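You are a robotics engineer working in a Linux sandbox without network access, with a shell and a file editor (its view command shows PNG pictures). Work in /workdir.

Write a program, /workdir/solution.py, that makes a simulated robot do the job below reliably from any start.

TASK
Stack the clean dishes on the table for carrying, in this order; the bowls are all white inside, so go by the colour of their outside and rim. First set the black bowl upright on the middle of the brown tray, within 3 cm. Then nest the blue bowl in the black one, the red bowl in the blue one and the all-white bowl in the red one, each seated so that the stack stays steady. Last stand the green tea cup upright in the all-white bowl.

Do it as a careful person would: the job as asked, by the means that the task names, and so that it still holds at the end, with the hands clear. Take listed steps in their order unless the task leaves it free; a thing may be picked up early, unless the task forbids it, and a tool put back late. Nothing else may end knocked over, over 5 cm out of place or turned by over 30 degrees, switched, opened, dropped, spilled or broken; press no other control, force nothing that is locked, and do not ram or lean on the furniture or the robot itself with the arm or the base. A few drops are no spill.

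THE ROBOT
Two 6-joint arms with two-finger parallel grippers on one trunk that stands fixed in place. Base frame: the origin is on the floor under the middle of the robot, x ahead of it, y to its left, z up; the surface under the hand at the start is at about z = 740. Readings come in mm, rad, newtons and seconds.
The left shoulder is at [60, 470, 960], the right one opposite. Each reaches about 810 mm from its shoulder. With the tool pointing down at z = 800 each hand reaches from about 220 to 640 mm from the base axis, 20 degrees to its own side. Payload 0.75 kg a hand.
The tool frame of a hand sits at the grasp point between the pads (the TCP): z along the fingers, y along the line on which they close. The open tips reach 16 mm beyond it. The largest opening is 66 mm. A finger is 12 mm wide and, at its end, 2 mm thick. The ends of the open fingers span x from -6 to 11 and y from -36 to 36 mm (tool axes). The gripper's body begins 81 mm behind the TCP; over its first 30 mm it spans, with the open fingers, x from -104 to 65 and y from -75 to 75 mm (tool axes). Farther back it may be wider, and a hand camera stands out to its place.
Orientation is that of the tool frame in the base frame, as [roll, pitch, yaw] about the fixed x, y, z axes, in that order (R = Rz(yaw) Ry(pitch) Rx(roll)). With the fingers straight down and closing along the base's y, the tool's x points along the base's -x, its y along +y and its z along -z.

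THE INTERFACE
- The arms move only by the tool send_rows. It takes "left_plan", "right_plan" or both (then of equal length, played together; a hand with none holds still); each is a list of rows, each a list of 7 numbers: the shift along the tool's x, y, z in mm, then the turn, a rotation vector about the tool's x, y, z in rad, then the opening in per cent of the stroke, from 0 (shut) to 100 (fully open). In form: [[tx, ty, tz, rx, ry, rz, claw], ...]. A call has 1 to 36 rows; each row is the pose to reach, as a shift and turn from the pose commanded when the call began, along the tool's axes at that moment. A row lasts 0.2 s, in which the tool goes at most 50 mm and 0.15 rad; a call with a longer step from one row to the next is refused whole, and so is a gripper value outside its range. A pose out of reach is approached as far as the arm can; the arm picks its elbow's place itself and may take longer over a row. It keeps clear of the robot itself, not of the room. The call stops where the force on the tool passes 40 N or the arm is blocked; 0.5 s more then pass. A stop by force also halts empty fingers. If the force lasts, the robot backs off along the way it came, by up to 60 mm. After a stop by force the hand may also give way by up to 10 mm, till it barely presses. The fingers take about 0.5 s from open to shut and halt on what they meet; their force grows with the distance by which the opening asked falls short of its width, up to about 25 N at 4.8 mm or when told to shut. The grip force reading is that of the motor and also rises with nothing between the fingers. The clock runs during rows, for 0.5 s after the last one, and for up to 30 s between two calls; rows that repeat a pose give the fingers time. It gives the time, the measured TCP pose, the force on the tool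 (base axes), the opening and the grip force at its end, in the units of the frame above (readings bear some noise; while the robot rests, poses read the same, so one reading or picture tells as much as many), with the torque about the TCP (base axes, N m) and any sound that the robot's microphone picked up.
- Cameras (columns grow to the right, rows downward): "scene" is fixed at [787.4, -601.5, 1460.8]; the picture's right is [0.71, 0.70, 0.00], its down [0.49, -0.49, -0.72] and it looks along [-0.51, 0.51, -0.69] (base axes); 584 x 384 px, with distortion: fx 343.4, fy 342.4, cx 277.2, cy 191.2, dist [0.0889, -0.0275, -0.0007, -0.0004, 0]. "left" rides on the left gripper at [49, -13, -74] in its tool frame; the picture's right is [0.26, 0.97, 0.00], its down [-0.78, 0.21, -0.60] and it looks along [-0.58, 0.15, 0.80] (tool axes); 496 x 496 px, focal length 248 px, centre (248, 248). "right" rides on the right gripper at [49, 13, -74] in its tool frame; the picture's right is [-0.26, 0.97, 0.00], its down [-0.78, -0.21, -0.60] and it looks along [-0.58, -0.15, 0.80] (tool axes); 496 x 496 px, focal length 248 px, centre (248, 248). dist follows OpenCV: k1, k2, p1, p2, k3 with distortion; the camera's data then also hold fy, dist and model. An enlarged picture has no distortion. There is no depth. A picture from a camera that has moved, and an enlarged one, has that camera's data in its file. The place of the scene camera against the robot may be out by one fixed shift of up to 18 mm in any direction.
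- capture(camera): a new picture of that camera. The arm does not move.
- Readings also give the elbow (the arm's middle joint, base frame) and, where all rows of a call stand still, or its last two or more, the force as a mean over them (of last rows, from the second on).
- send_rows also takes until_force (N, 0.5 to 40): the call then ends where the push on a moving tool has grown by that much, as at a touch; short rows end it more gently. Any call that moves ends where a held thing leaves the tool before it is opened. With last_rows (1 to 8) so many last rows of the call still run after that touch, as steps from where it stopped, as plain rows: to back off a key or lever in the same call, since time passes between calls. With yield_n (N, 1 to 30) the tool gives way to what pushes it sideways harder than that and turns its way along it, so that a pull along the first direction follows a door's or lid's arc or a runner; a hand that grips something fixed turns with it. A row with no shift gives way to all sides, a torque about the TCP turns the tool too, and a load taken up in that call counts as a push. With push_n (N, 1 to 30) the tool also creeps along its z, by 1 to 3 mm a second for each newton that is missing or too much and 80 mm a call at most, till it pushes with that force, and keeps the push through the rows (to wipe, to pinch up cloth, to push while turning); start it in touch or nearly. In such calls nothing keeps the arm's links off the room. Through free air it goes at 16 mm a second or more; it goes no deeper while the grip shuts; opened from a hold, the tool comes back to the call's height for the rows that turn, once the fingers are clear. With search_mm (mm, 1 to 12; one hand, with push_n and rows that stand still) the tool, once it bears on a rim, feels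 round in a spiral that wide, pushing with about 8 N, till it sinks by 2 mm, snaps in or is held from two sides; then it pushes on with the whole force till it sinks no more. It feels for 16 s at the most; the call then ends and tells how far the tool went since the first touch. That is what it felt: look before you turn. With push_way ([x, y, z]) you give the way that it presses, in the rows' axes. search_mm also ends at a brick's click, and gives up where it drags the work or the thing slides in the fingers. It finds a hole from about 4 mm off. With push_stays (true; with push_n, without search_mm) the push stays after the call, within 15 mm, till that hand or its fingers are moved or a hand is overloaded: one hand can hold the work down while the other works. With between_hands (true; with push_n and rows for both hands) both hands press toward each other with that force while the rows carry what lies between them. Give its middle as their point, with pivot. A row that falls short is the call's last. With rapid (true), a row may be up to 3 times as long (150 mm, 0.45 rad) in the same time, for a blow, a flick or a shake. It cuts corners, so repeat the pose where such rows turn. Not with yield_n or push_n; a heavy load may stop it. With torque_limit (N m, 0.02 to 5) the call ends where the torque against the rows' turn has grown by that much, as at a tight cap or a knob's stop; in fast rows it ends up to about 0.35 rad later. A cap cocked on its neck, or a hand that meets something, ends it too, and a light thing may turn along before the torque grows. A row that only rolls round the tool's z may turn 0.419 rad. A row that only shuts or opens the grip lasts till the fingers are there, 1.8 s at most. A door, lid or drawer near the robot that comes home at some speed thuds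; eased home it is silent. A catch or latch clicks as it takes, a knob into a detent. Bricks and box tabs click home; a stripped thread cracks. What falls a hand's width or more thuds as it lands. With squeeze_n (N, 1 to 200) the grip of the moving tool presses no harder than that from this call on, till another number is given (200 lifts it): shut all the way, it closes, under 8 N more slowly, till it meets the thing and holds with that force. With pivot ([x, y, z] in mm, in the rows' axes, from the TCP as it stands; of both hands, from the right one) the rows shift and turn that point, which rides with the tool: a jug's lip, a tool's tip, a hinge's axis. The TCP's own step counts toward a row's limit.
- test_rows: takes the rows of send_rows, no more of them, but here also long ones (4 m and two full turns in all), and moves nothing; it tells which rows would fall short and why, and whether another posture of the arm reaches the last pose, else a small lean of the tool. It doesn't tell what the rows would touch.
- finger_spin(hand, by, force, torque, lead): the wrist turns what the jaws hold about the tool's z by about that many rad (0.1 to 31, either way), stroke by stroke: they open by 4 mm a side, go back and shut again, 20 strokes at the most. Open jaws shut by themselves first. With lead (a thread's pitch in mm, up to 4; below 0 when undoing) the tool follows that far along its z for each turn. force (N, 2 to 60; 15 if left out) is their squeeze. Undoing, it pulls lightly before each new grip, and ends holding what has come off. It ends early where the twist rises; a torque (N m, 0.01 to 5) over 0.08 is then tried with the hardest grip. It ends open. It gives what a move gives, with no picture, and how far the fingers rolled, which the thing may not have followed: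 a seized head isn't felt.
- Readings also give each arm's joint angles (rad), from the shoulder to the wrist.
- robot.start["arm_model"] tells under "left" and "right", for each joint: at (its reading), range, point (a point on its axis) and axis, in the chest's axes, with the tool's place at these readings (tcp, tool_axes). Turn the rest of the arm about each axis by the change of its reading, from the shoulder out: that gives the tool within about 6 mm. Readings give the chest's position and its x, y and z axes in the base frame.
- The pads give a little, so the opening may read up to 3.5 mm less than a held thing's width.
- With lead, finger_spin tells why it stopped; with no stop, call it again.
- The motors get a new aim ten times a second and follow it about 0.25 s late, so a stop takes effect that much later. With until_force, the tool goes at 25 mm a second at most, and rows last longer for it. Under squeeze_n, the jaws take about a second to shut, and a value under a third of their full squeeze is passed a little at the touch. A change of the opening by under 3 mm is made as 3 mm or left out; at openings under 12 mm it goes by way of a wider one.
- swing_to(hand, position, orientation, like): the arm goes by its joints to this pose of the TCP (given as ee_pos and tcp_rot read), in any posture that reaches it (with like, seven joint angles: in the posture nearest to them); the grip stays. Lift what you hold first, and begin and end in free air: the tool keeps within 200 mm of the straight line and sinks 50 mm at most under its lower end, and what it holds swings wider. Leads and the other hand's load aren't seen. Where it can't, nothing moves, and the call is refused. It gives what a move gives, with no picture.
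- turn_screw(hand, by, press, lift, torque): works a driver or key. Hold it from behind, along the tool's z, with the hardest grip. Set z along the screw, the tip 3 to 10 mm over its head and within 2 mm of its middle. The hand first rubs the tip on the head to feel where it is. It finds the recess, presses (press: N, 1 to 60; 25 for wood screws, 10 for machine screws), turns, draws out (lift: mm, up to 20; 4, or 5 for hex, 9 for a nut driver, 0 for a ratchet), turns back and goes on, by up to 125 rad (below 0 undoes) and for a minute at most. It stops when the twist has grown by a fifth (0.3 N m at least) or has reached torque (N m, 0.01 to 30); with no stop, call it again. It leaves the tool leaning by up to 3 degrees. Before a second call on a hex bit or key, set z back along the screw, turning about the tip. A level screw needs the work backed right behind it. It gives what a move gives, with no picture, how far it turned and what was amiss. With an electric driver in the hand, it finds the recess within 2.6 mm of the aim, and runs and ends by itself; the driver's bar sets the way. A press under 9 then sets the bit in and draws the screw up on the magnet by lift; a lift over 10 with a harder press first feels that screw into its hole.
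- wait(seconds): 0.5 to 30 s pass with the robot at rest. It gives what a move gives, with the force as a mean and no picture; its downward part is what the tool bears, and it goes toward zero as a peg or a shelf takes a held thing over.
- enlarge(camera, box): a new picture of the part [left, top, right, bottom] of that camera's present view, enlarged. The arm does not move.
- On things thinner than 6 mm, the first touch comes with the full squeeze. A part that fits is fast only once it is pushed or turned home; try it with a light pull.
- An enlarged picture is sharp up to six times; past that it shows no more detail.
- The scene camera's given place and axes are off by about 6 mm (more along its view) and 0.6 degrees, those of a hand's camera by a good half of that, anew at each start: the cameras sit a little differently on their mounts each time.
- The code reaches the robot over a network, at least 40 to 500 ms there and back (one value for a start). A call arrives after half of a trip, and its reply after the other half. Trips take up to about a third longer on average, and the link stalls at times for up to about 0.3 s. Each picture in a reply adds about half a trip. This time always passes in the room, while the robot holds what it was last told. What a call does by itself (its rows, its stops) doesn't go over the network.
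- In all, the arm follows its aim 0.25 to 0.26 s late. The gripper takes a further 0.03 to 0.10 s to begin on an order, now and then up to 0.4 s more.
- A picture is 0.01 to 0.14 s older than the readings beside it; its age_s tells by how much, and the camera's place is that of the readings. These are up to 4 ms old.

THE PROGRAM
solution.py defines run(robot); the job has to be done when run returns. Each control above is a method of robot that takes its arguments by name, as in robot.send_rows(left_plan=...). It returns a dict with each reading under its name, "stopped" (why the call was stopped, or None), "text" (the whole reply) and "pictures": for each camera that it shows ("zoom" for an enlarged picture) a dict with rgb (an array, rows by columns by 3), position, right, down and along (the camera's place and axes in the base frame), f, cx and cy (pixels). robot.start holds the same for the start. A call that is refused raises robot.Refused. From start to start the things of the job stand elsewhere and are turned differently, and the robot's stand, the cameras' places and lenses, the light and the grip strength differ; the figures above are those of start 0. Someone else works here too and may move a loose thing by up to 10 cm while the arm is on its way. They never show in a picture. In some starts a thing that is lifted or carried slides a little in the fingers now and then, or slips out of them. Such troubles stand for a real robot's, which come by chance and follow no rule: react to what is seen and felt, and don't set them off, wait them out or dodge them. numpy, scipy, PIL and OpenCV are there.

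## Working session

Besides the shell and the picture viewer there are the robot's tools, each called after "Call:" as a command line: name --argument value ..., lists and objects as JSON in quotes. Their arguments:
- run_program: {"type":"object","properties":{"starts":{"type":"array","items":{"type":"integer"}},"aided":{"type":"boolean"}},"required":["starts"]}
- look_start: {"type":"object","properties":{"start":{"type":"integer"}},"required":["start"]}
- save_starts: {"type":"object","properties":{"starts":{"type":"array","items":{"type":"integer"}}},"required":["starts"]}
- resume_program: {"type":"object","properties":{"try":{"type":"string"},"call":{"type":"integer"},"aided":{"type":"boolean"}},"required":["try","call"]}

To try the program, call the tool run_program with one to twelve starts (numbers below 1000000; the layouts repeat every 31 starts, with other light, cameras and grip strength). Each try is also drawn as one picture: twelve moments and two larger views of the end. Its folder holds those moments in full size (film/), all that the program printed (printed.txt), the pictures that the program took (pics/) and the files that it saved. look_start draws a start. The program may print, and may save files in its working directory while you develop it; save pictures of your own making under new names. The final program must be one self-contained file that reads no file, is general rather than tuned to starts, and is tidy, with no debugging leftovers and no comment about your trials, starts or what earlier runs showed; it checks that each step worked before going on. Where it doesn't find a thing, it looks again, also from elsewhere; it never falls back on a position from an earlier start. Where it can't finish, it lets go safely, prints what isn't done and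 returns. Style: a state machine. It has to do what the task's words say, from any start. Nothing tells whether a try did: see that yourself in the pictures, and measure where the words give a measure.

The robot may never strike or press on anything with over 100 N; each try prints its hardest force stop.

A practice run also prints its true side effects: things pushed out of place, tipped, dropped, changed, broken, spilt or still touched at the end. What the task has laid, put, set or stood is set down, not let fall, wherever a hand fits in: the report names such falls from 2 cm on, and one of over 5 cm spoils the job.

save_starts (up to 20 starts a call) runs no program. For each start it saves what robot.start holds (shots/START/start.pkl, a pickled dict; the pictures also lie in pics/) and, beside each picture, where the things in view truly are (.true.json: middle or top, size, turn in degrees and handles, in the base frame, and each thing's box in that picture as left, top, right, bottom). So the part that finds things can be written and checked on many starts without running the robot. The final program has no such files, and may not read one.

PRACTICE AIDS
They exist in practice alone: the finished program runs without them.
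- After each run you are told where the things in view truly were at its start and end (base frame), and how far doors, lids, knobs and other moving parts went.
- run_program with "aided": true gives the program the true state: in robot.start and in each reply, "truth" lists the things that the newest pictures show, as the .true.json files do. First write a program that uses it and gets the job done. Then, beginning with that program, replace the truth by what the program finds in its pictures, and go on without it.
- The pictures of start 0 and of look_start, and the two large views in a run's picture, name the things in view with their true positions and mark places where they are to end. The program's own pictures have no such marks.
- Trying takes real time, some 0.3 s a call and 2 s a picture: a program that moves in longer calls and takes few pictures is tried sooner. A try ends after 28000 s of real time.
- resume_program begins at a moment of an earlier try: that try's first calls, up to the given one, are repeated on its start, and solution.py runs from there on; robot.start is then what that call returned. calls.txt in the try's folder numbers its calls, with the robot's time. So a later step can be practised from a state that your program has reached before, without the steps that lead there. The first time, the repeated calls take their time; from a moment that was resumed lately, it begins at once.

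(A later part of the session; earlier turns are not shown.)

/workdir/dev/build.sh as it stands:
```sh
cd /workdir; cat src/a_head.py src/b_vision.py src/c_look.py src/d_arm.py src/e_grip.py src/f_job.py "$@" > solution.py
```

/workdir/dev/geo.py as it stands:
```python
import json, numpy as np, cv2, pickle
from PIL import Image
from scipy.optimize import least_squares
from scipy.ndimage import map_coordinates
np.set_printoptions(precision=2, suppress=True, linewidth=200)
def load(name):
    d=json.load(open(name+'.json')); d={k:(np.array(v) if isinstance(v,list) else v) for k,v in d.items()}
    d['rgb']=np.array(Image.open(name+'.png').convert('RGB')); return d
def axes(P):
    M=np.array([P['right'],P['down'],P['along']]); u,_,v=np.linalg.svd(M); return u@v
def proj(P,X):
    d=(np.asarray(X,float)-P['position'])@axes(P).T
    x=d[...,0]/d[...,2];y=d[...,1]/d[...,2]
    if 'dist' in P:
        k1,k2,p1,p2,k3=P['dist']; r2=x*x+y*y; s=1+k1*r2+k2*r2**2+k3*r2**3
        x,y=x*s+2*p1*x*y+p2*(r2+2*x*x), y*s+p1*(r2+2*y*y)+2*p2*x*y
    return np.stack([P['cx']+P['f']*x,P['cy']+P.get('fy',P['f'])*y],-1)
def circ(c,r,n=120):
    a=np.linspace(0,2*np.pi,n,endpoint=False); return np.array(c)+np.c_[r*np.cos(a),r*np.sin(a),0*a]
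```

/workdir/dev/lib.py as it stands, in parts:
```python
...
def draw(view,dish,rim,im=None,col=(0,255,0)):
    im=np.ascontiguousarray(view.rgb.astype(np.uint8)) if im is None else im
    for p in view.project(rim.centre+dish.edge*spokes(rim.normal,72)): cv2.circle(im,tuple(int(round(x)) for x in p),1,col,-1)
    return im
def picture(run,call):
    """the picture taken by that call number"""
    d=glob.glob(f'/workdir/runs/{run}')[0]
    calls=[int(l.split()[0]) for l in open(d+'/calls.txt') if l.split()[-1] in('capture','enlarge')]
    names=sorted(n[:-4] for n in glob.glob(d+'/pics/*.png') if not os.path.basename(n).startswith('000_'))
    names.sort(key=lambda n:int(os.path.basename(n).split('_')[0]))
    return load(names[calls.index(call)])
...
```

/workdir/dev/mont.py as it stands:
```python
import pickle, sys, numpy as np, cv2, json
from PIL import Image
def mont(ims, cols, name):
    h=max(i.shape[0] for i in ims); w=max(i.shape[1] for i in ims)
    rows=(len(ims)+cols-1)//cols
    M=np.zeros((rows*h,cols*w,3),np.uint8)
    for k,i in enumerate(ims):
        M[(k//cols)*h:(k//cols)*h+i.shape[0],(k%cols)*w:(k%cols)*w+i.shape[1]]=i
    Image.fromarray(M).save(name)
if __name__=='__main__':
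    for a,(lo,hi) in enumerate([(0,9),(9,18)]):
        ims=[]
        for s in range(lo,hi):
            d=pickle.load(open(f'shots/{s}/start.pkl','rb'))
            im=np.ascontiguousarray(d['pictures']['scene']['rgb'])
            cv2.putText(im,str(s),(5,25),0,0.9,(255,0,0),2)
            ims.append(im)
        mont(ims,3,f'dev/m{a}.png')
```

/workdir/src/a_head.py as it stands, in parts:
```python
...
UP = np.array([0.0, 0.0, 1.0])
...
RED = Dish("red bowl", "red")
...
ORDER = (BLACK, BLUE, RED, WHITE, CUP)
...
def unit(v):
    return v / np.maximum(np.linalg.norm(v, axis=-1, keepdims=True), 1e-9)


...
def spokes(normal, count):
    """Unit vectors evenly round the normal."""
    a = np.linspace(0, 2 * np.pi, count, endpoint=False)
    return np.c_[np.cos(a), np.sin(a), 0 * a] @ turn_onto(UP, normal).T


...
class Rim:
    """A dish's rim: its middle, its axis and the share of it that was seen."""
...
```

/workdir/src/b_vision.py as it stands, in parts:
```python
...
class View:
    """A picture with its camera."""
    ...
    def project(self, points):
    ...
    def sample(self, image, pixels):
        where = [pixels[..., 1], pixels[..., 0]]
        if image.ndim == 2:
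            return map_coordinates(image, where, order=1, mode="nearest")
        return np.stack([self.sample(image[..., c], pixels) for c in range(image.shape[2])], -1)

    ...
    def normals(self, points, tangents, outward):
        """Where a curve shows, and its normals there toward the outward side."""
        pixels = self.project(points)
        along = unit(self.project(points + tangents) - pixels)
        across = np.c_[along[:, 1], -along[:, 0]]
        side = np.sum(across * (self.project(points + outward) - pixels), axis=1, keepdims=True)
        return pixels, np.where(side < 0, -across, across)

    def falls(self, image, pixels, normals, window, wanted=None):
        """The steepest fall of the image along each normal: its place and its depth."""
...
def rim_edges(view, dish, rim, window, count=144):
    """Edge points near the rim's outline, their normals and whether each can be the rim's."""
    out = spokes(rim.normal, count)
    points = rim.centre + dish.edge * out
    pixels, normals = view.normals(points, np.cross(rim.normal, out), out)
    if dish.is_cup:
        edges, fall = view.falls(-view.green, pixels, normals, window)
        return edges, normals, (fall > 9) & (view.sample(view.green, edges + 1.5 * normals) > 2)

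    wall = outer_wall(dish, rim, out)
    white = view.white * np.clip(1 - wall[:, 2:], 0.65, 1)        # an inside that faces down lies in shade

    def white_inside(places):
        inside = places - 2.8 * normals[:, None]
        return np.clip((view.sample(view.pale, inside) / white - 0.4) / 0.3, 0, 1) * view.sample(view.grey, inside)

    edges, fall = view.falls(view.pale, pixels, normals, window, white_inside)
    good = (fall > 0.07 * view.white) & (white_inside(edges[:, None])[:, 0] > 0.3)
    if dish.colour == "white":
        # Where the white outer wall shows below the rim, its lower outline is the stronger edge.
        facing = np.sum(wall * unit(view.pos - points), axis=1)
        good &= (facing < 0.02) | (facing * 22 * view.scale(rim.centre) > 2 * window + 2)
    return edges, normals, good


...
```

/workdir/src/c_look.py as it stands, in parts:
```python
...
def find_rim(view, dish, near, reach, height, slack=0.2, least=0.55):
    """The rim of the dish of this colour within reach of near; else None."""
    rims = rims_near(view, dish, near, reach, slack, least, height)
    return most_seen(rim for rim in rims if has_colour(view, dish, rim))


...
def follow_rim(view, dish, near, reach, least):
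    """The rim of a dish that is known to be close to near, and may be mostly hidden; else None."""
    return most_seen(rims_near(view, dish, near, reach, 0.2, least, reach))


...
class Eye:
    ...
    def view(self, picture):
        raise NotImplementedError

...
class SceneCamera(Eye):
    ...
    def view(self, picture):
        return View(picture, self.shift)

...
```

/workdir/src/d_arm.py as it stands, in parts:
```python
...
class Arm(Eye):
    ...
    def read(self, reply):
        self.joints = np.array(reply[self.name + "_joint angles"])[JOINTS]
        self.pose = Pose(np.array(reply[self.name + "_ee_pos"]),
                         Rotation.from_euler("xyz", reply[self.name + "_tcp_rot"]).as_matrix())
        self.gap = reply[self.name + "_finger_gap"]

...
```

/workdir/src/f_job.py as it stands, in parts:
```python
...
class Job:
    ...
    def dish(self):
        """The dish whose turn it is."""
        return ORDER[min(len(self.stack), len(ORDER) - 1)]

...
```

```bash
cd /workdir && sed -n 1,400p runs/019_start16/trace.txt | cut -c1-220 | sed -n 60,175p
```

```text
LOWER #72 t133
   #74 sight blue [307. -98. 839.] d[ 2. -0. -5.] n1.8 s0.85 above 21.6 aside [ 0.1 -0.5] tilt 0.5 F [1.5 2.5 5.7] TRUE [ 309 -103  813]t0y178 [ 308 -103  775]t0y-129
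   #76 sight blue [308. -98. 829.] d[ 0. -0.  0.] n1.1 s0.85 above 11.4 aside [ 1.1 -0.5] tilt 0.2 F [1.8 1.6 5.7] TRUE [ 310 -103  803]t0y178 [ 308 -103  775]t0y-129
SET_DOWN #76 t140
   #81 sight blue [309. -96. 823.] d[0. 0. 1.] n1.5 s0.81 above 5.6 aside [2.  1.3] tilt 1.5 F [4.5 9.8 0.1] TRUE [ 311 -101  797]t2y178 [ 311 -101  775]t0y-130
   F [4.5 9.8 0.1] gap 3.4 z 831.0
RELEASE #81 t147
CHECK #85 t160
   #86 check blue [309. -95. 823.] d[2. 2. 6.] n1.3 s0.92 above 5.9 aside [2.2 1.9] tilt 1.2 F [ 1.7  2.9 -7.1] TRUE [ 311 -100  797]t1y178 [ 311 -101  775]t0y-130
SURVEY #86 t160
   #89 find_dishes red [538.  77. 800.] d[ -8.  -8. -16.] n1.0 s0.97  TRUE [548 110 771]t0y41
   #91 find_dishes white [ 548. -369.  806.] d[ -5. -10. -10.] n0.6 s0.91  TRUE [ 557 -337  771]t0y-140
   #92 find_dishes green [ 532. -106.  814.] d[ -7. -12. -16.] n0.7 s0.92  TRUE [543 -71 778]t0y-105
   #94 stack_fault blue [ 307. -129.  836.] d[7. 6. 5.] n1.0 s0.86  TRUE [ 311 -100  797]t1y178 [ 311 -101  775]t0y-130
CHOOSE #94 t164
    red left az 140/112 f-1 p0.00 c0.1 tray [ 294.  -136.5  760. ] cans [array([712.,  80., 862.])] shift [ 0.   0.  -0.2]
WATCH #94 t164
   #97 find_stack blue [ 310. -104.  826.] d[ 1.  1. -0.] n2.5 s0.94  TRUE [ 311 -100  797]t1y178 [ 311 -101  775]t0y-130
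REACH #97 t173
   #99 reach red [547. 112. 798.] d[ 9. 35. -1.] n1.2 s0.82  TRUE [548 110 771]t0y41
STRADDLE #99 t181
   #101 straddle red [550. 112. 799.] d[3. 0. 0.] n1.1 s0.67 togo [-3.9 -5.4 29.5] TRUE [548 110 771]t0y41
   #103 straddle red [550. 112. 799.] d[ 0. -0.  0.] n1.3 s0.37 togo [-0.6 -2.5 -1.1] TRUE [548 110 771]t0y41
PINCH #103 t188
   F [-14.    7.9   3.6] gap 3.4 z 802.6
LIFT #104 t190
   #106 feel_dish red [549. 120. 801.] d[ 1.  6. -2.] n4.8 s0.44 gap 3.4 bite 12.5 [ -1.5 -51.3  18.7] [ -2.4 -16.5 -54.8] TRUE [546 118 774]t4y48
CARRY #106 t192
   #108 feel_dish red [ 311. -100.  915.] d[ 0. -0. -0.] n1.7 s0.41 gap 3.4 bite 12.6 [ -1.5 -51.3  18.9] [ -2.4 -16.9 -54.7] TRUE [ 309 -101  887]t1y19 [ 311 -100  797]t1y178
AIM #108 t200
   #110 sight red [ 307. -102.  915.] d[ 0. -2.  5.] n1.2 s0.69 above 71.4 aside [0.7 2.5] tilt 1.4 F [-6.8 17.2 -2.2] TRUE [ 309 -101  887]t1y19 [ 311 -100  797]t1y178
LOWER #110 t200
   #112 sight red [ 307. -100.  866.] d[-0.  2. -2.] n2.3 s0.54 above 23.0 aside [-1.6  4.1] tilt 0.4 F [0.3 1.7 4. ] TRUE [ 307 -100  840]t1y19 [ 311 -100  797]t1y178
   #114 sight red NONE  TRUE [ 309 -102  825]t2y19 [ 311 -100  797]t1y178
SET_DOWN #114 t207
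   #119 sight red [ 301. -122.  864.] d[ -8. -19.  18.] n2.8 s0.42 above 20.8 aside [ -6.8 -18.4] tilt 2.2 F [ 3.5 -6.  -4.1] TRUE [ 310 -104  820]t2y19 [ 311 -102  797]t3y178
   SETBACK the red bowl doesn't come to rest
   F [ 3.5 -6.  -4.1] gap 3.4 z 851.7
RECOVER #119 t213
   #121 feel_dish red [ 312. -103.  880.] d[ 0. -0. -0.] n0.9 s0.37 gap 3.4 bite 12.5 [ -1.6 -51.4  19.1] [ -2.4 -16.9 -54.7] TRUE [ 310 -104  852]t2y19 [ 311 -101  797]t1y178
CARRY #121 t216
   #123 feel_dish red [327. -82. 923.] d[-0.  0.  0.] n1.0 s0.45 gap 3.4 bite 12.6 [ -1.6 -51.3  19. ] [ -2.4 -17.  -54.7] TRUE [324 -84 895]t1y19 [ 311 -101  797]t1y178
AIM #123 t220
   #125 sight red [322. -83. 923.] d[ 10.  20. -15.] n2.0 s0.83 above 79.4 aside [15.9 21.4] tilt 1.7 F [  9.9 -23.1  -1.9] TRUE [324 -83 895]t1y19 [ 311 -101  797]t1y178
LOWER #125 t220
   #127 sight red [ 302. -121.  885.] d[ -6. -15.  10.] n2.4 s0.47 above 42.0 aside [ -5.3 -16.9] tilt 2.0 F [-5.5 16.4  0.2] TRUE [ 310 -106  846]t1y19 [ 311 -101  797]t1y178
   #129 sight red [ 304. -113.  881.] d[-4. -7.  7.] n3.6 s0.45 above 38.1 aside [-4.1 -8.8] tilt 2.0 F [  9.2 -24.2  -4.3] TRUE [315 -90 835]t3y19 [ 311 -100  797]t1y178
   #131 sight red [316. -80. 852.] d[  8.  22. -18.] n4.6 s0.61 above 8.0 aside [ 7.4 24.3] tilt 3.4 F [ 1.7 -3.6  3.5] TRUE [318 -77 824]t5y19 [314 -90 800]t12y178
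   #133 sight red [ 299. -123.  886.] d[ -7. -20.  19.] n3.1 s0.44 above 43.3 aside [ -8.2 -19. ] tilt 2.5 F [-8.  20.1 -1.6] TRUE [ 309 -101  840]t2y19 [ 311 -101  796]t1y178
   #135 sight red [315. -93. 863.] d[  5.  14. -12.] n3.4 s0.48 above 20.1 aside [ 6.2 11.1] tilt 2.7 F [  7.5 -20.2  -5.4] TRUE [320 -83 830]t4y19 [314 -96 799]t6y177
   #137 sight red [309. -93. 863.] d[ 4.  8. -6.] n3.7 s0.54 above 19.7 aside [ 0.4 10.7] tilt 1.2 F [  7.1 -16.   -4.6] TRUE [311 -93 836]t2y19 [ 311 -101  796]t1y177
   #139 sight red [ 303. -119.  885.] d[ -6. -16.  13.] n2.0 s0.44 above 41.7 aside [ -4.8 -15.1] tilt 2.0 F [-8.2 20.7 -2.4] TRUE [ 310 -103  844]t1y20 [ 311 -101  796]t1y177
   SETBACK the red bowl doesn't come in line
RECOVER #139 t241
   #141 feel_dish red [ 313. -104.  902.] d[ 0. -0. -0.] n0.9 s0.37 gap 3.4 bite 12.4 [ -1.6 -51.3  19.2] [ -2.5 -16.9 -54.7] TRUE [ 310 -105  874]t1y20 [ 311 -101  796]t1y177
CARRY #141 t244
   #143 feel_dish red [325. -85. 919.] d[ 0. -1. -5.] n2.8 s0.56 gap 3.4 bite 7.4 [ -1.2 -51.1  24.8] [ -4.3 -17.2 -54.5] TRUE [322 -87 890]t2y19 [ 311 -101  796]t1y177
AIM #143 t248
   #145 sight red [319. -86. 919.] d[  9.  18. -12.] n2.0 s0.80 above 75.4 aside [13.4 18.2] tilt 3.5 F [ 10.3 -23.3  -1.2] TRUE [322 -87 891]t2y19 [ 311 -101  796]t1y177
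LOWER #145 t248
   #147 sight red [ 299. -123.  886.] d[ -9. -21.  17.] n3.2 s0.49 above 43.0 aside [ -8.7 -19.2] tilt 2.4 F [-2.6  4.9  2.3] TRUE [ 309 -101  840]t2y18 [ 311 -101  796]t1y177
   #149 sight red [314. -81. 854.] d[  7.  21. -16.] n4.4 s0.60 above 10.7 aside [ 5.3 23.2] tilt 3.1 F [  8.5 -22.   -3.4] TRUE [317 -78 826]t4y18 [313 -92 800]t10y177
   #151 sight red [ 301. -122.  885.] d[ -7. -20.  16.] n2.3 s0.47 above 41.7 aside [ -6.5 -17.8] tilt 2.3 F [-8.1 21.  -2.4] TRUE [ 311 -101  840]t2y18 [ 311 -101  796]t1y177
   #153 sight red [317. -85. 857.] d[  7.  20. -16.] n4.0 s0.62 above 13.6 aside [ 8.5 18.8] tilt 2.4 F [  8.6 -23.2  -4.1] TRUE [320 -83 829]t4y18 [314 -95 799]t7y177
   #155 sight red [ 302. -118.  884.] d[ -6. -16.  13.] n2.1 s0.46 above 40.9 aside [ -5.5 -14.1] tilt 1.8 F [-6.7 18.6 -0.9] TRUE [ 310 -101  843]t2y18 [ 311 -100  796]t1y177
   #157 sight red [314. -88. 860.] d[  7.  17. -13.] n3.9 s0.58 above 16.6 aside [ 5.8 16.2] tilt 1.8 F [  4.7 -13.8  -5.7] TRUE [317 -86 832]t3y18 [312 -98 797]t3y176
   #159 sight red [ 301. -122.  884.] d[ -7. -18.  15.] n2.7 s0.49 above 41.6 aside [ -6.1 -18.2] tilt 2.2 F [-6.7 16.8 -2. ] TRUE [ 310 -103  842]t2y18 [ 311 -100  796]t1y176
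   SETBACK the red bowl doesn't come in line
RECOVER #159 t269
   #161 feel_dish red [ 312. -102.  898.] d[-0. -0. -0.] n1.1 s0.50 gap 3.4 bite 7.3 [ -1.2 -51.2  24.9] [ -4.2 -17.2 -54.5] TRUE [ 310 -103  870]t2y19 [ 311 -100  796]t1y176
CARRY #161 t272
   #163 feel_dish red [325. -80. 920.] d[ 0.  0. -0.] n1.2 s0.57 gap 3.4 bite 7.3 [ -1.2 -51.2  24.9] [ -4.3 -17.2 -54.5] TRUE [322 -81 892]t0y19 [ 311 -100  796]t1y176
AIM #163 t275
   #165 sight red [320. -81. 920.] d[ 10.  21. -14.] n1.4 s0.83 above 76.4 aside [13.8 22.8] tilt 1.6 F [  9.9 -23.3  -1.1] TRUE [322 -81 892]t0y19 [ 311 -100  796]t1y176
LOWER #165 t275
   #167 sight red [ 302. -120.  885.] d[ -7. -15.  12.] n2.4 s0.47 above 41.8 aside [ -5.2 -16.3] tilt 1.9 F [-6.  16.6  0. ] TRUE [ 310 -104  844]t1y19 [ 311 -100  796]t1y176
   #169 sight red [314. -89. 861.] d[  6.  15. -12.] n3.7 s0.65 above 17.8 aside [ 5.2 14.5] tilt 1.7 F [  8.7 -23.4  -5.6] TRUE [316 -87 833]t3y19 [311 -99 797]t2y176
   #171 sight red [ 301. -120.  886.] d[ -6. -16.  14.] n2.6 s0.48 above 42.9 aside [ -6.3 -16.4] tilt 2.3 F [-7.1 19.3 -1.8] TRUE [ 309 -103  844]t1y19 [ 311 -100  796]t1y176
   #173 sight red [314. -87. 858.] d[  6.  17. -13.] n4.2 s0.62 above 14.5 aside [ 5.7 17.3] tilt 2.3 F [  5.3 -16.2  -6.1] TRUE [316 -84 830]t4y19 [312 -96 798]t5y176
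   #175 sight red [ 300. -122.  885.] d[ -7. -18.  15.] n2.6 s0.49 above 42.7 aside [ -7.1 -18.5] tilt 2.2 F [-8.6 20.6 -2. ] TRUE [ 309 -104  843]t2y19 [311 -99 796]t1y176
   #177 sight red [315. -86. 858.] d[  7.  18. -14.] n4.1 s0.58 above 14.1 aside [ 6.1 18.2] tilt 2.3 F [  8.6 -22.1  -3.6] TRUE [317 -84 830]t4y18 [312 -95 798]t5y175
   #179 sight red [ 302. -121.  884.] d[ -7. -17.  14.] n2.3 s0.50 above 41.4 aside [ -5. -17.] tilt 2.3 F [-8.3 20.6 -2.1] TRUE [ 311 -103  842]t1y18 [311 -99 796]t1y175
   SETBACK the red bowl doesn't come in line
RECOVER #179 t296
   #181 feel_dish red [ 314. -103.  892.] d[ 0. -1. -7.] n3.8 s0.51 gap 3.4 bite 2.6 [ -0.3 -50.5  31.8] [ -6.6 -19.1 -53.6] TRUE [ 310 -104  864]t3y18 [311 -99 796]t1y175
CARRY #181 t299
   #183 feel_dish red [325. -82. 921.] d[ 0.  0. -0.] n1.2 s0.57 gap 3.4 bite 2.6 [ -0.3 -50.4  32. ] [ -6.6 -19.3 -53.6] TRUE [323 -84 893]t0y18 [311 -99 796]t1y175
AIM #183 t302
   #185 sight red [320. -84. 922.] d[ 11.  20. -13.] n1.5 s0.83 above 77.8 aside [14.2 20.5] tilt 1.8 F [  9.1 -23.6  -1.7] TRUE [323 -84 893]t0y18 [311 -99 796]t1y175
LOWER #185 t302
   #187 sight red [ 300. -121.  886.] d[ -8. -17.  13.] n2.5 s0.47 above 43.5 aside [ -7.8 -16.7] tilt 2.1 F [-3.9 10.9  1.6] TRUE [ 308 -103  845]t1y18 [311 -99 796]t1y175
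   #189 sight red [313. -86. 859.] d[  7.  18. -14.] n4.1 s0.59 above 15.2 aside [ 4.8 18.1] tilt 2.3 F [  7.6 -21.5  -5.1] TRUE [315 -84 831]t4y18 [311 -96 798]t4y175
   #191 sight red [ 299. -124.  886.] d[ -8. -21.  18.] n2.8 s0.48 above 43.6 aside [ -8.  -19.9] tilt 2.6 F [-7.2 19.3 -2.4] TRUE [ 309 -102  842]t2y18 [311 -99 796]t1y175
   #193 sight red [317. -83. 854.] d[  8.  21. -17.] n4.2 s0.64 above 10.8 aside [ 8.5 21.3] tilt 2.7 F [  7.8 -21.5  -4.8] TRUE [319 -80 827]t4y18 [314 -92 799]t8y175
   #195 sight red [ 300. -123.  885.] d[ -7. -18.  16.] n2.5 s0.51 above 42.7 aside [ -7.3 -19.1] tilt 2.4 F [-6.6 20.4 -1.7] TRUE [ 309 -104  843]t1y18 [311 -99 796]t1y175
   #197 sight red [317. -86. 857.] d[  7.  19. -15.] n4.0 s0.60 above 14.0 aside [ 8.1 18.2] tilt 2.2 F [  8.  -21.4  -4.5] TRUE [319 -84 830]t4y18 [313 -95 798]t5y175
   #199 sight red [ 299. -121.  886.] d[ -7. -19.  16.] n2.5 s0.49 above 43.3 aside [ -8.2 -16.9] tilt 2.5 F [-7.  20.2 -0.9] TRUE [ 308 -101  843]t1y18 [311 -99 796]t1y175
   SETBACK the red bowl doesn't come in line
RECOVER #199 t324
   #201 feel_dish red [ 311. -101.  900.] d[ 0. -0. -0.] n1.4 s0.51 gap 3.4 bite 2.6 [ -0.2 -50.3  32.5] [ -6.5 -19.8 -53.4] TRUE [ 309 -102  872]t2y18 [311 -99 796]t1y175
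CARRY #201 t326
   #203 feel_dish red [325. -81. 924.] d[ 0. -0. -0.] n1.2 s0.56 gap 3.4 bite 2.5 [ -0.2 -50.3  32.6] [ -6.6 -19.9 -53.3] TRUE [322 -83 896]t0y18 [311 -99 796]t1y175
AIM #203 t330
   #205 sight red [319. -83. 924.] d[ 10.  22. -14.] n1.7 s0.81 above 80.1 aside [13.4 21.2] tilt 1.8 F [  9.6 -22.6  -1.3] TRUE [322 -83 896]t0y18 [311 -99 796]t1y175
LOWER #205 t330
   #207 sight red [ 296. -127.  889.] d[-11. -26.  21.] n3.3 s0.43 above 46.1 aside [-10.8 -22.9] tilt 2.8 F [-5.6 18.8  0.6] TRUE [ 308 -100  839]t2y18 [311 -99 796]t1y175
   #209 sight red [317. -78. 853.] d[ 10.  26. -21.] n4.5 s0.60 above 9.4 aside [ 8.3 25.7] tilt 3.1 F [  7.6 -20.9  -4.4] TRUE [319 -75 825]t4y18 [314 -89 800]t11y174
   #211 sight red [ 302. -120.  884.] d[ -5. -15.  13.] n2.3 s0.48 above 41.4 aside [ -5.1 -16.4] tilt 2.0 F [-6.6 19.1 -1.6] TRUE [ 310 -103  843]t1y18 [310 -98 796]t1y174
   #213 sight red [315. -88. 857.] d[  6.  17. -13.] n3.9 s0.58 above 13.8 aside [ 5.9 16.4] tilt 1.9 F [  7.6 -21.8  -3.8] TRUE [316 -86 830]t3y18 [312 -96 797]t3y174
   #215 sight red [ 300. -123.  887.] d[ -7. -19.  17.] n2.3 s0.50 above 43.9 aside [ -7.6 -19.3] tilt 2.2 F [-5.8 12.8  0.3] TRUE [ 309 -104  843]t1y17 [311 -98 796]t1y174
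   #217 sight red [316. -85. 856.] d[  8.  20. -16.] n4.6 s0.58 above 12.6 aside [ 7.4 19.3] tilt 2.8 F [  7.4 -21.4  -3.3] TRUE [318 -84 830]t4y17 [312 -95 798]t4y174
   #219 sight red [ 302. -120.  886.] d[ -6. -17.  14.] n2.1 s0.48 above 43.2 aside [ -5.1 -16. ] tilt 2.3 F [-6.7 20.7 -2.3] TRUE [ 310 -104  845]t1y17 [311 -98 796]t1y174
   SETBACK the red bowl doesn't come in line
RECOVER #219 t352
   #221 feel_dish red [ 312. -103.  904.] d[ 0. -0. -0.] n0.7 s0.51 gap 3.4 bite 2.4 [ -0.2 -50.3  32.9] [ -6.6 -20.  -53.3] TRUE [ 310 -104  876]t1y18 [311 -98 796]t1y174
CARRY #221 t355
```

```bash
cd /workdir/dev && cat > t29.py <<'EOF'
from lib import *
cases=[(112,[307,-100,866]),(114,[309,-103,853]),(119,[310,-104,847]),(127,[310,-106,873]),(103,[550,112,799])]
ims=[]
for c,p in cases:
    v=View(picture('019_start16',c)); near=Rim(np.array(p,float),UP)
    out=spokes(UP,12)
    print(c,'white',v.white)
    px=v.project(near.centre+48*out)
    print(np.c_[v.sample(v.rgb,px),v.sample(v.pale,px)/v.white,v.sample(v.grey,px)].round(2).T)
    for im in (v.rgb, np.dstack([v.grey*255]*3), np.dstack([v.pale]*3)):
        im=np.ascontiguousarray(np.clip(im,0,255).astype(np.uint8)); ims.append(cv2.resize(im,(330,330),interpolation=cv2.INTER_AREA))
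mont(ims[:12],3,'m.png')
EOF
python t29.py
```

```text
112 white 222.0
[[189.13 224.08 252.82 254.1   56.36 252.92 248.36 249.95 242.88 196.38 178.17 182.92]
 [142.2  198.08 240.49 242.06  45.32 238.86 235.03 235.07 221.89 152.16 133.17 139.6 ]
 [103.14 160.25 220.69 219.95  35.04 215.57 210.08 211.88 192.64 115.17  93.78  99.  ]
 [  0.46   0.72   1.     0.99   0.16   0.97   0.95   0.95   0.87   0.51   0.42   0.45]
 [  0.     1.     1.     1.     0.39   1.     1.     1.     1.     0.03   0.     0.  ]]
114 white 209.0
[[169.06 191.5  234.67 243.08  54.82 237.38 237.4  238.6  232.21 196.45 181.92 180.21]
 [122.42 155.48 219.89 229.28  44.56 223.25 222.72 225.14 213.21 159.78 139.5  136.99]
 [ 84.31 116.26 196.5  208.61  34.84 201.25 199.4  201.23 186.34 119.76 100.88  96.83]
 [  0.41   0.56   0.94   1.     0.17   0.96   0.95   0.96   0.89   0.58   0.48   0.46]
 [  0.     0.23   1.     1.     0.46   1.     1.     1.     1.     0.26   0.     0.  ]]
119 white 227.0
[[180.31 201.96 250.62 254.82  58.57 255.   254.96 255.   249.24 219.43 189.84 187.99]
 [130.89 159.44 232.79 244.17  46.63 241.46 242.68 240.81 228.15 186.54 144.84 142.76]
 [ 90.76 117.93 205.99 221.55  36.52 216.47 218.68 216.87 200.6  141.66 102.84 100.59]
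 [  0.4    0.52   0.91   0.97   0.16   0.95   0.96   0.95   0.88   0.62   0.46   0.44]
 [  0.     0.01   1.     1.     0.35   1.     1.     1.     1.     0.54   0.     0.  ]]
127 white 228.0
[[192.32 230.44 253.38 252.27  55.51 254.82 254.98 255.   232.71 196.02 185.88 192.59]
 [143.95 204.56 252.93 246.37  44.51 241.99 242.57 242.64 204.7  149.67 137.13 147.61]
 [103.   163.79 237.1  224.    35.01 217.35 218.98 217.99 163.59 111.47  97.21 106.4 ]
 [  0.45   0.72   1.04   0.98   0.15   0.96   0.96   0.95   0.72   0.49   0.43   0.47]
 [  0.     1.     1.     1.     0.44   1.     1.     1.     0.99   0.     0.     0.  ]]
103 white 212.0
[[ 44.89  78.8   30.97  41.52 227.66 232.01 232.36 222.23 217.15 208.64 204.   204.51]
 [ 36.97  67.95  21.03  28.17 218.12 223.01 224.06 209.65 204.15 192.83 185.   186.14]
 [ 30.79  59.61  14.01  21.07 202.02 209.01 209.08 189.65 185.07 169.83 159.   161.12]
 [  0.14   0.28   0.07   0.09   0.95   0.99   0.99   0.89   0.87   0.8    0.75   0.76]
 [  0.86   1.     0.     0.     1.     1.     1.     1.     1.     1.     1.     1.  ]]
```

View /workdir/dev/m.png

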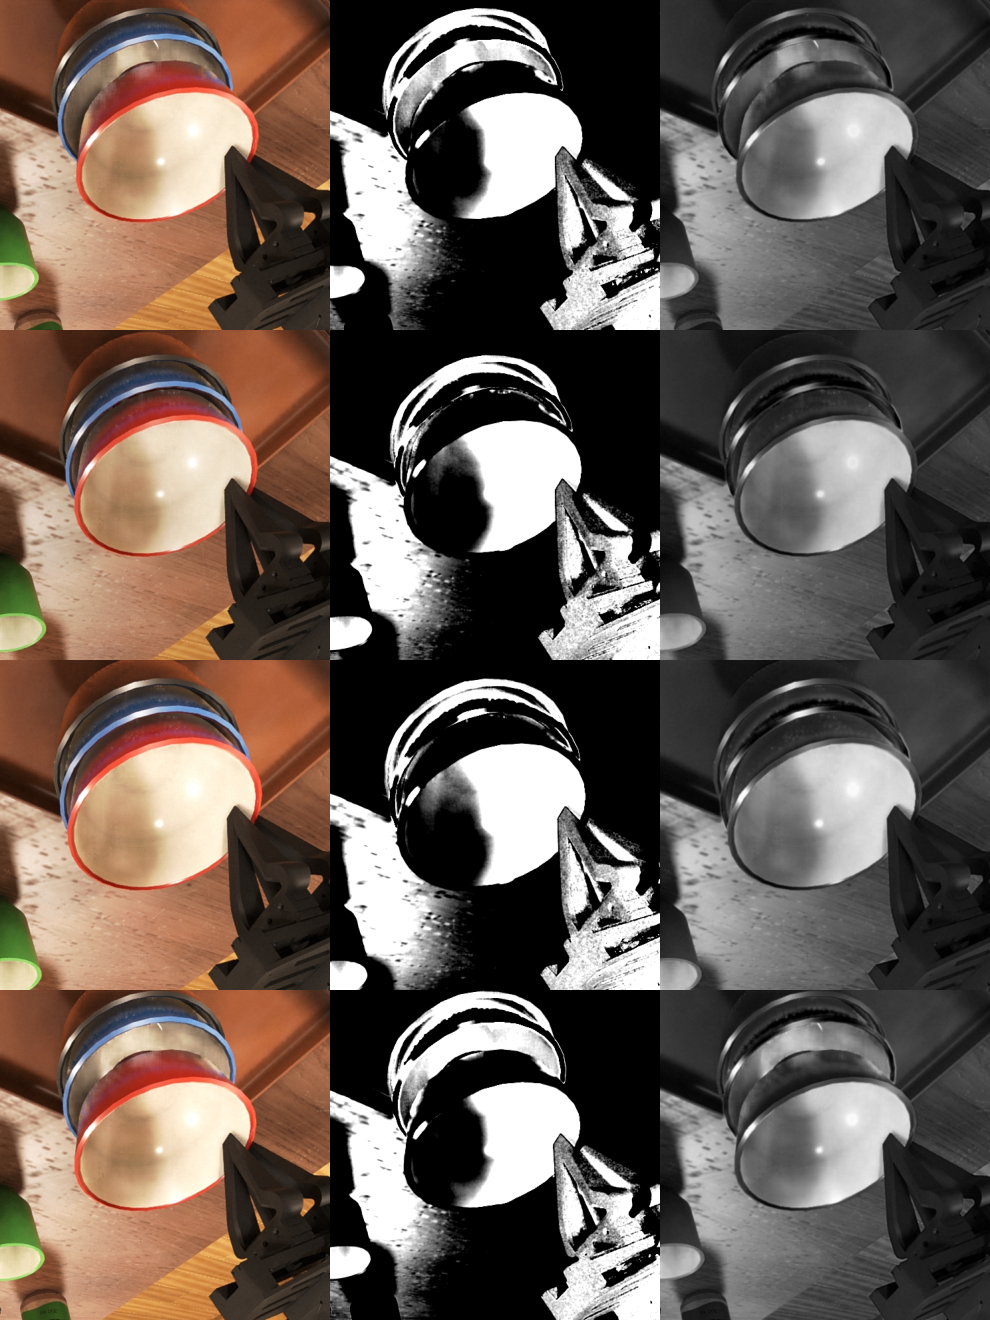

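```bash
cd /workdir/dev && cat geo.py | head -30; ls ../runs/019_start16/pics | head -8; cat ../runs/019_start16/pics/$(ls ../runs/019_start16/pics | grep json | sed -n 10p); du -sh ../runs; df -h /workdir | tail -1; free -g | head -2
```

```text
import json, numpy as np, cv2, pickle
from PIL import Image
from scipy.optimize import least_squares
from scipy.ndimage import map_coordinates
np.set_printoptions(precision=2, suppress=True, linewidth=200)
def load(name):
    d=json.load(open(name+'.json')); d={k:(np.array(v) if isinstance(v,list) else v) for k,v in d.items()}
    d['rgb']=np.array(Image.open(name+'.png').convert('RGB')); return d
def axes(P):
    M=np.array([P['right'],P['down'],P['along']]); u,_,v=np.linalg.svd(M); return u@v
def proj(P,X):
    d=(np.asarray(X,float)-P['position'])@axes(P).T
    x=d[...,0]/d[...,2];y=d[...,1]/d[...,2]
    if 'dist' in P:
        k1,k2,p1,p2,k3=P['dist']; r2=x*x+y*y; s=1+k1*r2+k2*r2**2+k3*r2**3
        x,y=x*s+2*p1*x*y+p2*(r2+2*x*x), y*s+p1*(r2+2*y*y)+2*p2*x*y
    return np.stack([P['cx']+P['f']*x,P['cy']+P.get('fy',P['f'])*y],-1)
def circ(c,r,n=120):
    a=np.linspace(0,2*np.pi,n,endpoint=False); return np.array(c)+np.c_[r*np.cos(a),r*np.sin(a),0*a]
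000_left.json
000_left.png
000_right.json
000_right.png
000_scene.json
000_scene.png
004_scene.json
004_scene.png
{"position": [960.0, 516.7, 1784.6], "right": [-0.6867, 0.7269, 0.0], "down": [0.5186, 0.4899, -0.7007], "along": [-0.5094, -0.4812, -0.7134], "f": 1270.2, "cx": 306.7, "cy": 140.9, "age_s": 0.044}2.0G	../runs
/dev/vda        252G  3.7G   78G   5% /
               total        used        free      shared  buff/cache   available
Mem:               3           0           3           0           0           3
```

```bash
cd /workdir/dev && cat > reg.py <<'EOF'
from lib import *
import re
from multiprocessing import Pool
DISH={d.colour:d for d in ORDER}
_idx={}
def pic(run,call):
    if run not in _idx:
        d='/workdir/runs/'+run
        calls=[int(l.split()[0]) for l in open(d+'/calls.txt') if l.split()[-1] in('capture','enlarge')]
        names=sorted((n[:-4] for n in glob.glob(d+'/pics/*.png') if not os.path.basename(n).startswith('000_')),key=lambda n:int(os.path.basename(n).split('_')[0]))
        _idx[run]=dict(zip(calls,names))
    return load(_idx[run][call])
def vec(s): return np.array([float(x) for x in s.split()])
def cases(pattern=('013','014','018','019')):
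    out=[]
    for d in sorted(glob.glob('/workdir/runs/*/trace.txt')):
        run=d.split('/')[-2]
        if not run.startswith(pattern): continue
        count={}
        for l in open(d):
            m=re.match(r'\s+#(\d+) (\w+) (\w+) \[([^\]]*)\] d\[([^\]]*)\] n([\d.]+) s([\d.]+)',l)
            if m and float(m[6])<9:
                k=(m[2],m[3]); count[k]=count.get(k,0)+1
                if count[k]<=(1 if m[2]=='find_dishes' else 4): out.append((run,int(m[1]),m[2],m[3],vec(m[4]),float(m[7])))
    return out
REACH={'sight':(25,.4),'reach':(45,.45),'straddle':(15,.25),'feel_dish':(20,.22)}
def one(a):
    i,(run,call,who,col,c,s)=a; rng=np.random.default_rng(i); v=View(pic(run,call)); dish=DISH[col]; R=[]
    for k in range(2):
        reach=REACH.get(who,(50,))[0]
        near=Rim(c+rng.normal(size=3)*reach*[.25,.25,.15],unit(UP+rng.normal(size=3)*.03))
        r=follow_rim(v,dish,near,*REACH[who]) if who in REACH else find_rim(v,dish,near,50,50)
        R.append(np.full(7,np.nan) if r is None else np.r_[r.centre,r.normal,r.seen])
    return R
def evaluate(name):
    C=cases()
    with Pool(2) as p: R=np.array(p.map(one,list(enumerate(C)),chunksize=20))
    np.save(f'reg_{name}.npy',R); return R
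def summary(*names):
    C=cases(); Rs=[np.load(f'reg_{n}.npy') for n in names]; A=np.concatenate(Rs,1)
    ref=A[np.arange(len(A)),np.nan_to_num(A[...,6]).argmax(1)]
    who=np.array([c[2] for c in C]); col=np.array([c[3] for c in C])
    for n,R in zip(names,Rs):
        e=np.linalg.norm(R[...,:3]-ref[:,None,:3],axis=-1); print(n)
        for w in sorted(set(who)):
            m=who==w; print('  %-12s n%4d none %3d >3mm %3d >8mm %3d seen %.2f p5 %.2f'%(w,2*m.sum(),np.isnan(e[m]).sum(),(e[m]>3).sum(),(e[m]>8).sum(),np.nanmean(R[m][...,6]),np.nanpercentile(R[m][...,6],5)))
    return C,Rs,ref
if __name__=='__main__':
    import time; t=time.time(); evaluate(sys.argv[1]); summary(*sys.argv[1:]); print(time.time()-t)
EOF
export OMP_NUM_THREADS=1 OPENBLAS_NUM_THREADS=1; python -c "
from reg import *; print(len(cases()))"; timeout 570 python reg.py old
```

```text
1439
old
  check        n 162 none   0 >3mm   1 >8mm   0 seen 0.90 p5 0.81
  feel_dish    n 484 none   5 >3mm   5 >8mm   2 seen 0.55 p5 0.30
  find_dishes  n 240 none   0 >3mm   2 >8mm   1 seen 0.92 p5 0.80
  find_stack   n 146 none   0 >3mm   0 >8mm   0 seen 0.91 p5 0.85
  reach        n 256 none   0 >3mm   0 >8mm   0 seen 0.89 p5 0.76
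  sight        n 804 none   5 >3mm   7 >8mm   2 seen 0.77 p5 0.60
  stack_fault  n 162 none   0 >3mm   1 >8mm   0 seen 0.85 p5 0.67
  straddle     n 560 none   0 >3mm   0 >8mm   0 seen 0.68 p5 0.45
  watch        n  64 none   0 >3mm   0 >8mm   0 seen 0.91 p5 0.83
200.17581725120544
```

```bash
cd /workdir && cp -r src dev/src_v2 && python - <<'EOF'
p='src/b_vision.py'; s=open(p).read()
old=s[s.index("    def white_inside(places):"):s.index("    if dish.colour == \"white\":\n        # Where")]
new='''    def like_rim(places):
        """White china lies within; or, where that is in shade, it gives way to a much darker glaze."""
        within, beyond = (places + step * normals[:, None] for step in (-2.8, 1.8))
        pale = view.sample(view.pale, within)
        china = np.clip((pale / white - 0.4) / 0.3, 0, 1) * view.sample(view.grey, within)
        glaze = np.clip((0.75 - view.sample(view.pale, beyond) / (pale + 1)) / 0.25, 0, 1) * (pale > 0.3 * white)
        return china if dish.colour == "white" else np.maximum(china, 0.7 * glaze)

    edges, fall = view.falls(view.pale, pixels, normals, window, like_rim)
    good = (fall > 0.07 * view.white) & (like_rim(edges[:, None])[:, 0] > 0.3)
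'''
s=s.replace(old,new); open(p,'w').write(s)
EOF
cd dev; export OMP_NUM_THREADS=1 OPENBLAS_NUM_THREADS=1; cat > t30.py <<'EOF'
from reg import *
for c,p in [(112,[307,-100,866]),(114,[309,-103,853]),(119,[310,-104,847]),(127,[310,-106,873])]:
    v=View(pic('019_start16',c)); r=follow_rim(v,RED,Rim(np.array(p,float)+[3,-4,3],UP),25,.4); print(c,p,r)
EOF
python t30.py; timeout 570 python reg.py A old
```

```text
112 [307, -100, 866] Rim(centre=array([307.59, -98.19, 866.38]), normal=array([-0.04, -0.01,  1.  ]), seen=0.8194444444444444)
114 [309, -103, 853] Rim(centre=array([ 309.57, -100.79,  852.26]), normal=array([-0.04, -0.01,  1.  ]), seen=0.8263888888888888)
119 [310, -104, 847] Rim(centre=array([ 310.42, -101.81,  846.31]), normal=array([-0.05, -0.01,  1.  ]), seen=0.8263888888888888)
127 [310, -106, 873] Rim(centre=array([ 309.55, -103.95,  872.63]), normal=array([-0.05,  0.01,  1.  ]), seen=0.8194444444444444)
A
  check        n 162 none   0 >3mm   1 >8mm   0 seen 0.91 p5 0.85
  feel_dish    n 484 none   2 >3mm   7 >8mm   3 seen 0.56 p5 0.31
  find_dishes  n 240 none   0 >3mm   3 >8mm   1 seen 0.91 p5 0.79
  find_stack   n 146 none   0 >3mm   0 >8mm   0 seen 0.91 p5 0.85
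  reach        n 256 none   0 >3mm   0 >8mm   0 seen 0.89 p5 0.76
  sight        n 804 none   5 >3mm   5 >8mm   1 seen 0.80 p5 0.69
  stack_fault  n 162 none   0 >3mm   1 >8mm   1 seen 0.85 p5 0.67
  straddle     n 560 none   0 >3mm   0 >8mm   0 seen 0.69 p5 0.45
  watch        n  64 none   0 >3mm   0 >8mm   0 seen 0.91 p5 0.87
old
  check        n 162 none   0 >3mm   1 >8mm   0 seen 0.90 p5 0.81
  feel_dish    n 484 none   5 >3mm   7 >8mm   2 seen 0.55 p5 0.30
  find_dishes  n 240 none   0 >3mm   2 >8mm   1 seen 0.92 p5 0.80
  find_stack   n 146 none   0 >3mm   0 >8mm   0 seen 0.91 p5 0.85
  reach        n 256 none   0 >3mm   0 >8mm   0 seen 0.89 p5 0.76
  sight        n 804 none   5 >3mm  27 >8mm  15 seen 0.77 p5 0.60
  stack_fault  n 162 none   0 >3mm   1 >8mm   0 seen 0.85 p5 0.67
  straddle     n 560 none   0 >3mm   2 >8mm   0 seen 0.68 p5 0.45
  watch        n  64 none   0 >3mm   0 >8mm   0 seen 0.91 p5 0.83
193.24089169502258
```

```bash
cd /workdir/dev && cat > t31.py <<'EOF'
from reg import *
import io,contextlib
with contextlib.redirect_stdout(io.StringIO()): C,Rs,ref=summary(*sys.argv[1:])
R=Rs[0]; e=np.linalg.norm(R[...,:3]-ref[:,None,:3],axis=-1); ims=[]
for i in np.nonzero(~(e.max(1)<=3))[0]:
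    run,call,who,col,c,s=C[i]; k=np.nan_to_num(e[i],nan=99).argmax()
    print(len(ims),run,call,who,col,'e',e[i].round(1),'seen',R[i,:,6].round(2),ref[i,6].round(2))
    v=View(pic(run,call)); d=DISH[col]; im=draw(v,d,Rim(c,UP) if np.isnan(ref[i,0]) else Rim(ref[i,:3],ref[i,3:6]))
    if not np.isnan(R[i,k,0]): im=draw(v,d,Rim(R[i,k,:3],R[i,k,3:6]),im,(255,0,255))
    im=np.ascontiguousarray(cv2.resize(im[:,(im.shape[1]-im.shape[0])//2:][:,:im.shape[0]],(300,300),interpolation=cv2.INTER_AREA)); cv2.putText(im,str(len(ims)),(4,18),0,.6,(0,255,0),2); ims.append(im)
mont(ims[:20],5,'m.png')
EOF
python t31.py A old
```

```text
0 013_start11 25 sight black e [4.8 4.3] seen [0.62 0.61] 0.63
1 013_start11 33 sight black e [0.  4.7] seen [0.69 0.67] 0.69
2 013_start11 35 sight black e [0.  3.3] seen [0.67 0.63] 0.67
3 013_start2 8 find_dishes green e [0.  4.1] seen [1.   0.99] 1.0
4 013_start5 149 feel_dish white e [3.3 0. ] seen [0.49 0.53] 0.53
5 013_start6 148 sight white e [ 0. nan] seen [0.85  nan] 0.85
6 013_start6 194 check green e [3.7 0. ] seen [0.85 0.97] 0.97
7 013_start9 70 feel_dish blue e [19.3  0. ] seen [0.26 0.66] 0.66
8 013_start9 139 feel_dish white e [11.4  0. ] seen [0.29 0.62] 0.62
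9 014_start33 100 feel_dish blue e [6.1 0. ] seen [0.34 0.64] 0.64
10 014_start33 266 feel_dish white e [nan  0.] seen [ nan 0.54] 0.54
11 014_start33 349 feel_dish white e [ 0. nan] seen [0.25  nan] 0.25
12 014_start38 64 sight black e [nan 1.5] seen [ nan 0.73] 0.74
13 014_start44 5 find_dishes blue e [3.3 1.3] seen [0.79 0.89] 0.9
14 018_start39 92 feel_dish blue e [11.5  0. ] seen [0.22 0.33] 0.33
15 018_start74 191 stack_fault red e [10.4  0. ] seen [0.76 0.77] 0.77
16 019_start46 8 find_dishes green e [11.9  0. ] seen [0.71 0.99] 0.99
17 019_start46 111 feel_dish blue e [3.7 2.2] seen [0.26 0.26] 0.29
18 019_start46 113 feel_dish blue e [0.  3.3] seen [0.35 0.22] 0.35
19 019_start63 39 sight black e [nan nan] seen [nan nan] 0.43
20 019_start63 41 sight black e [nan 10.] seen [ nan 0.41] 0.42
```

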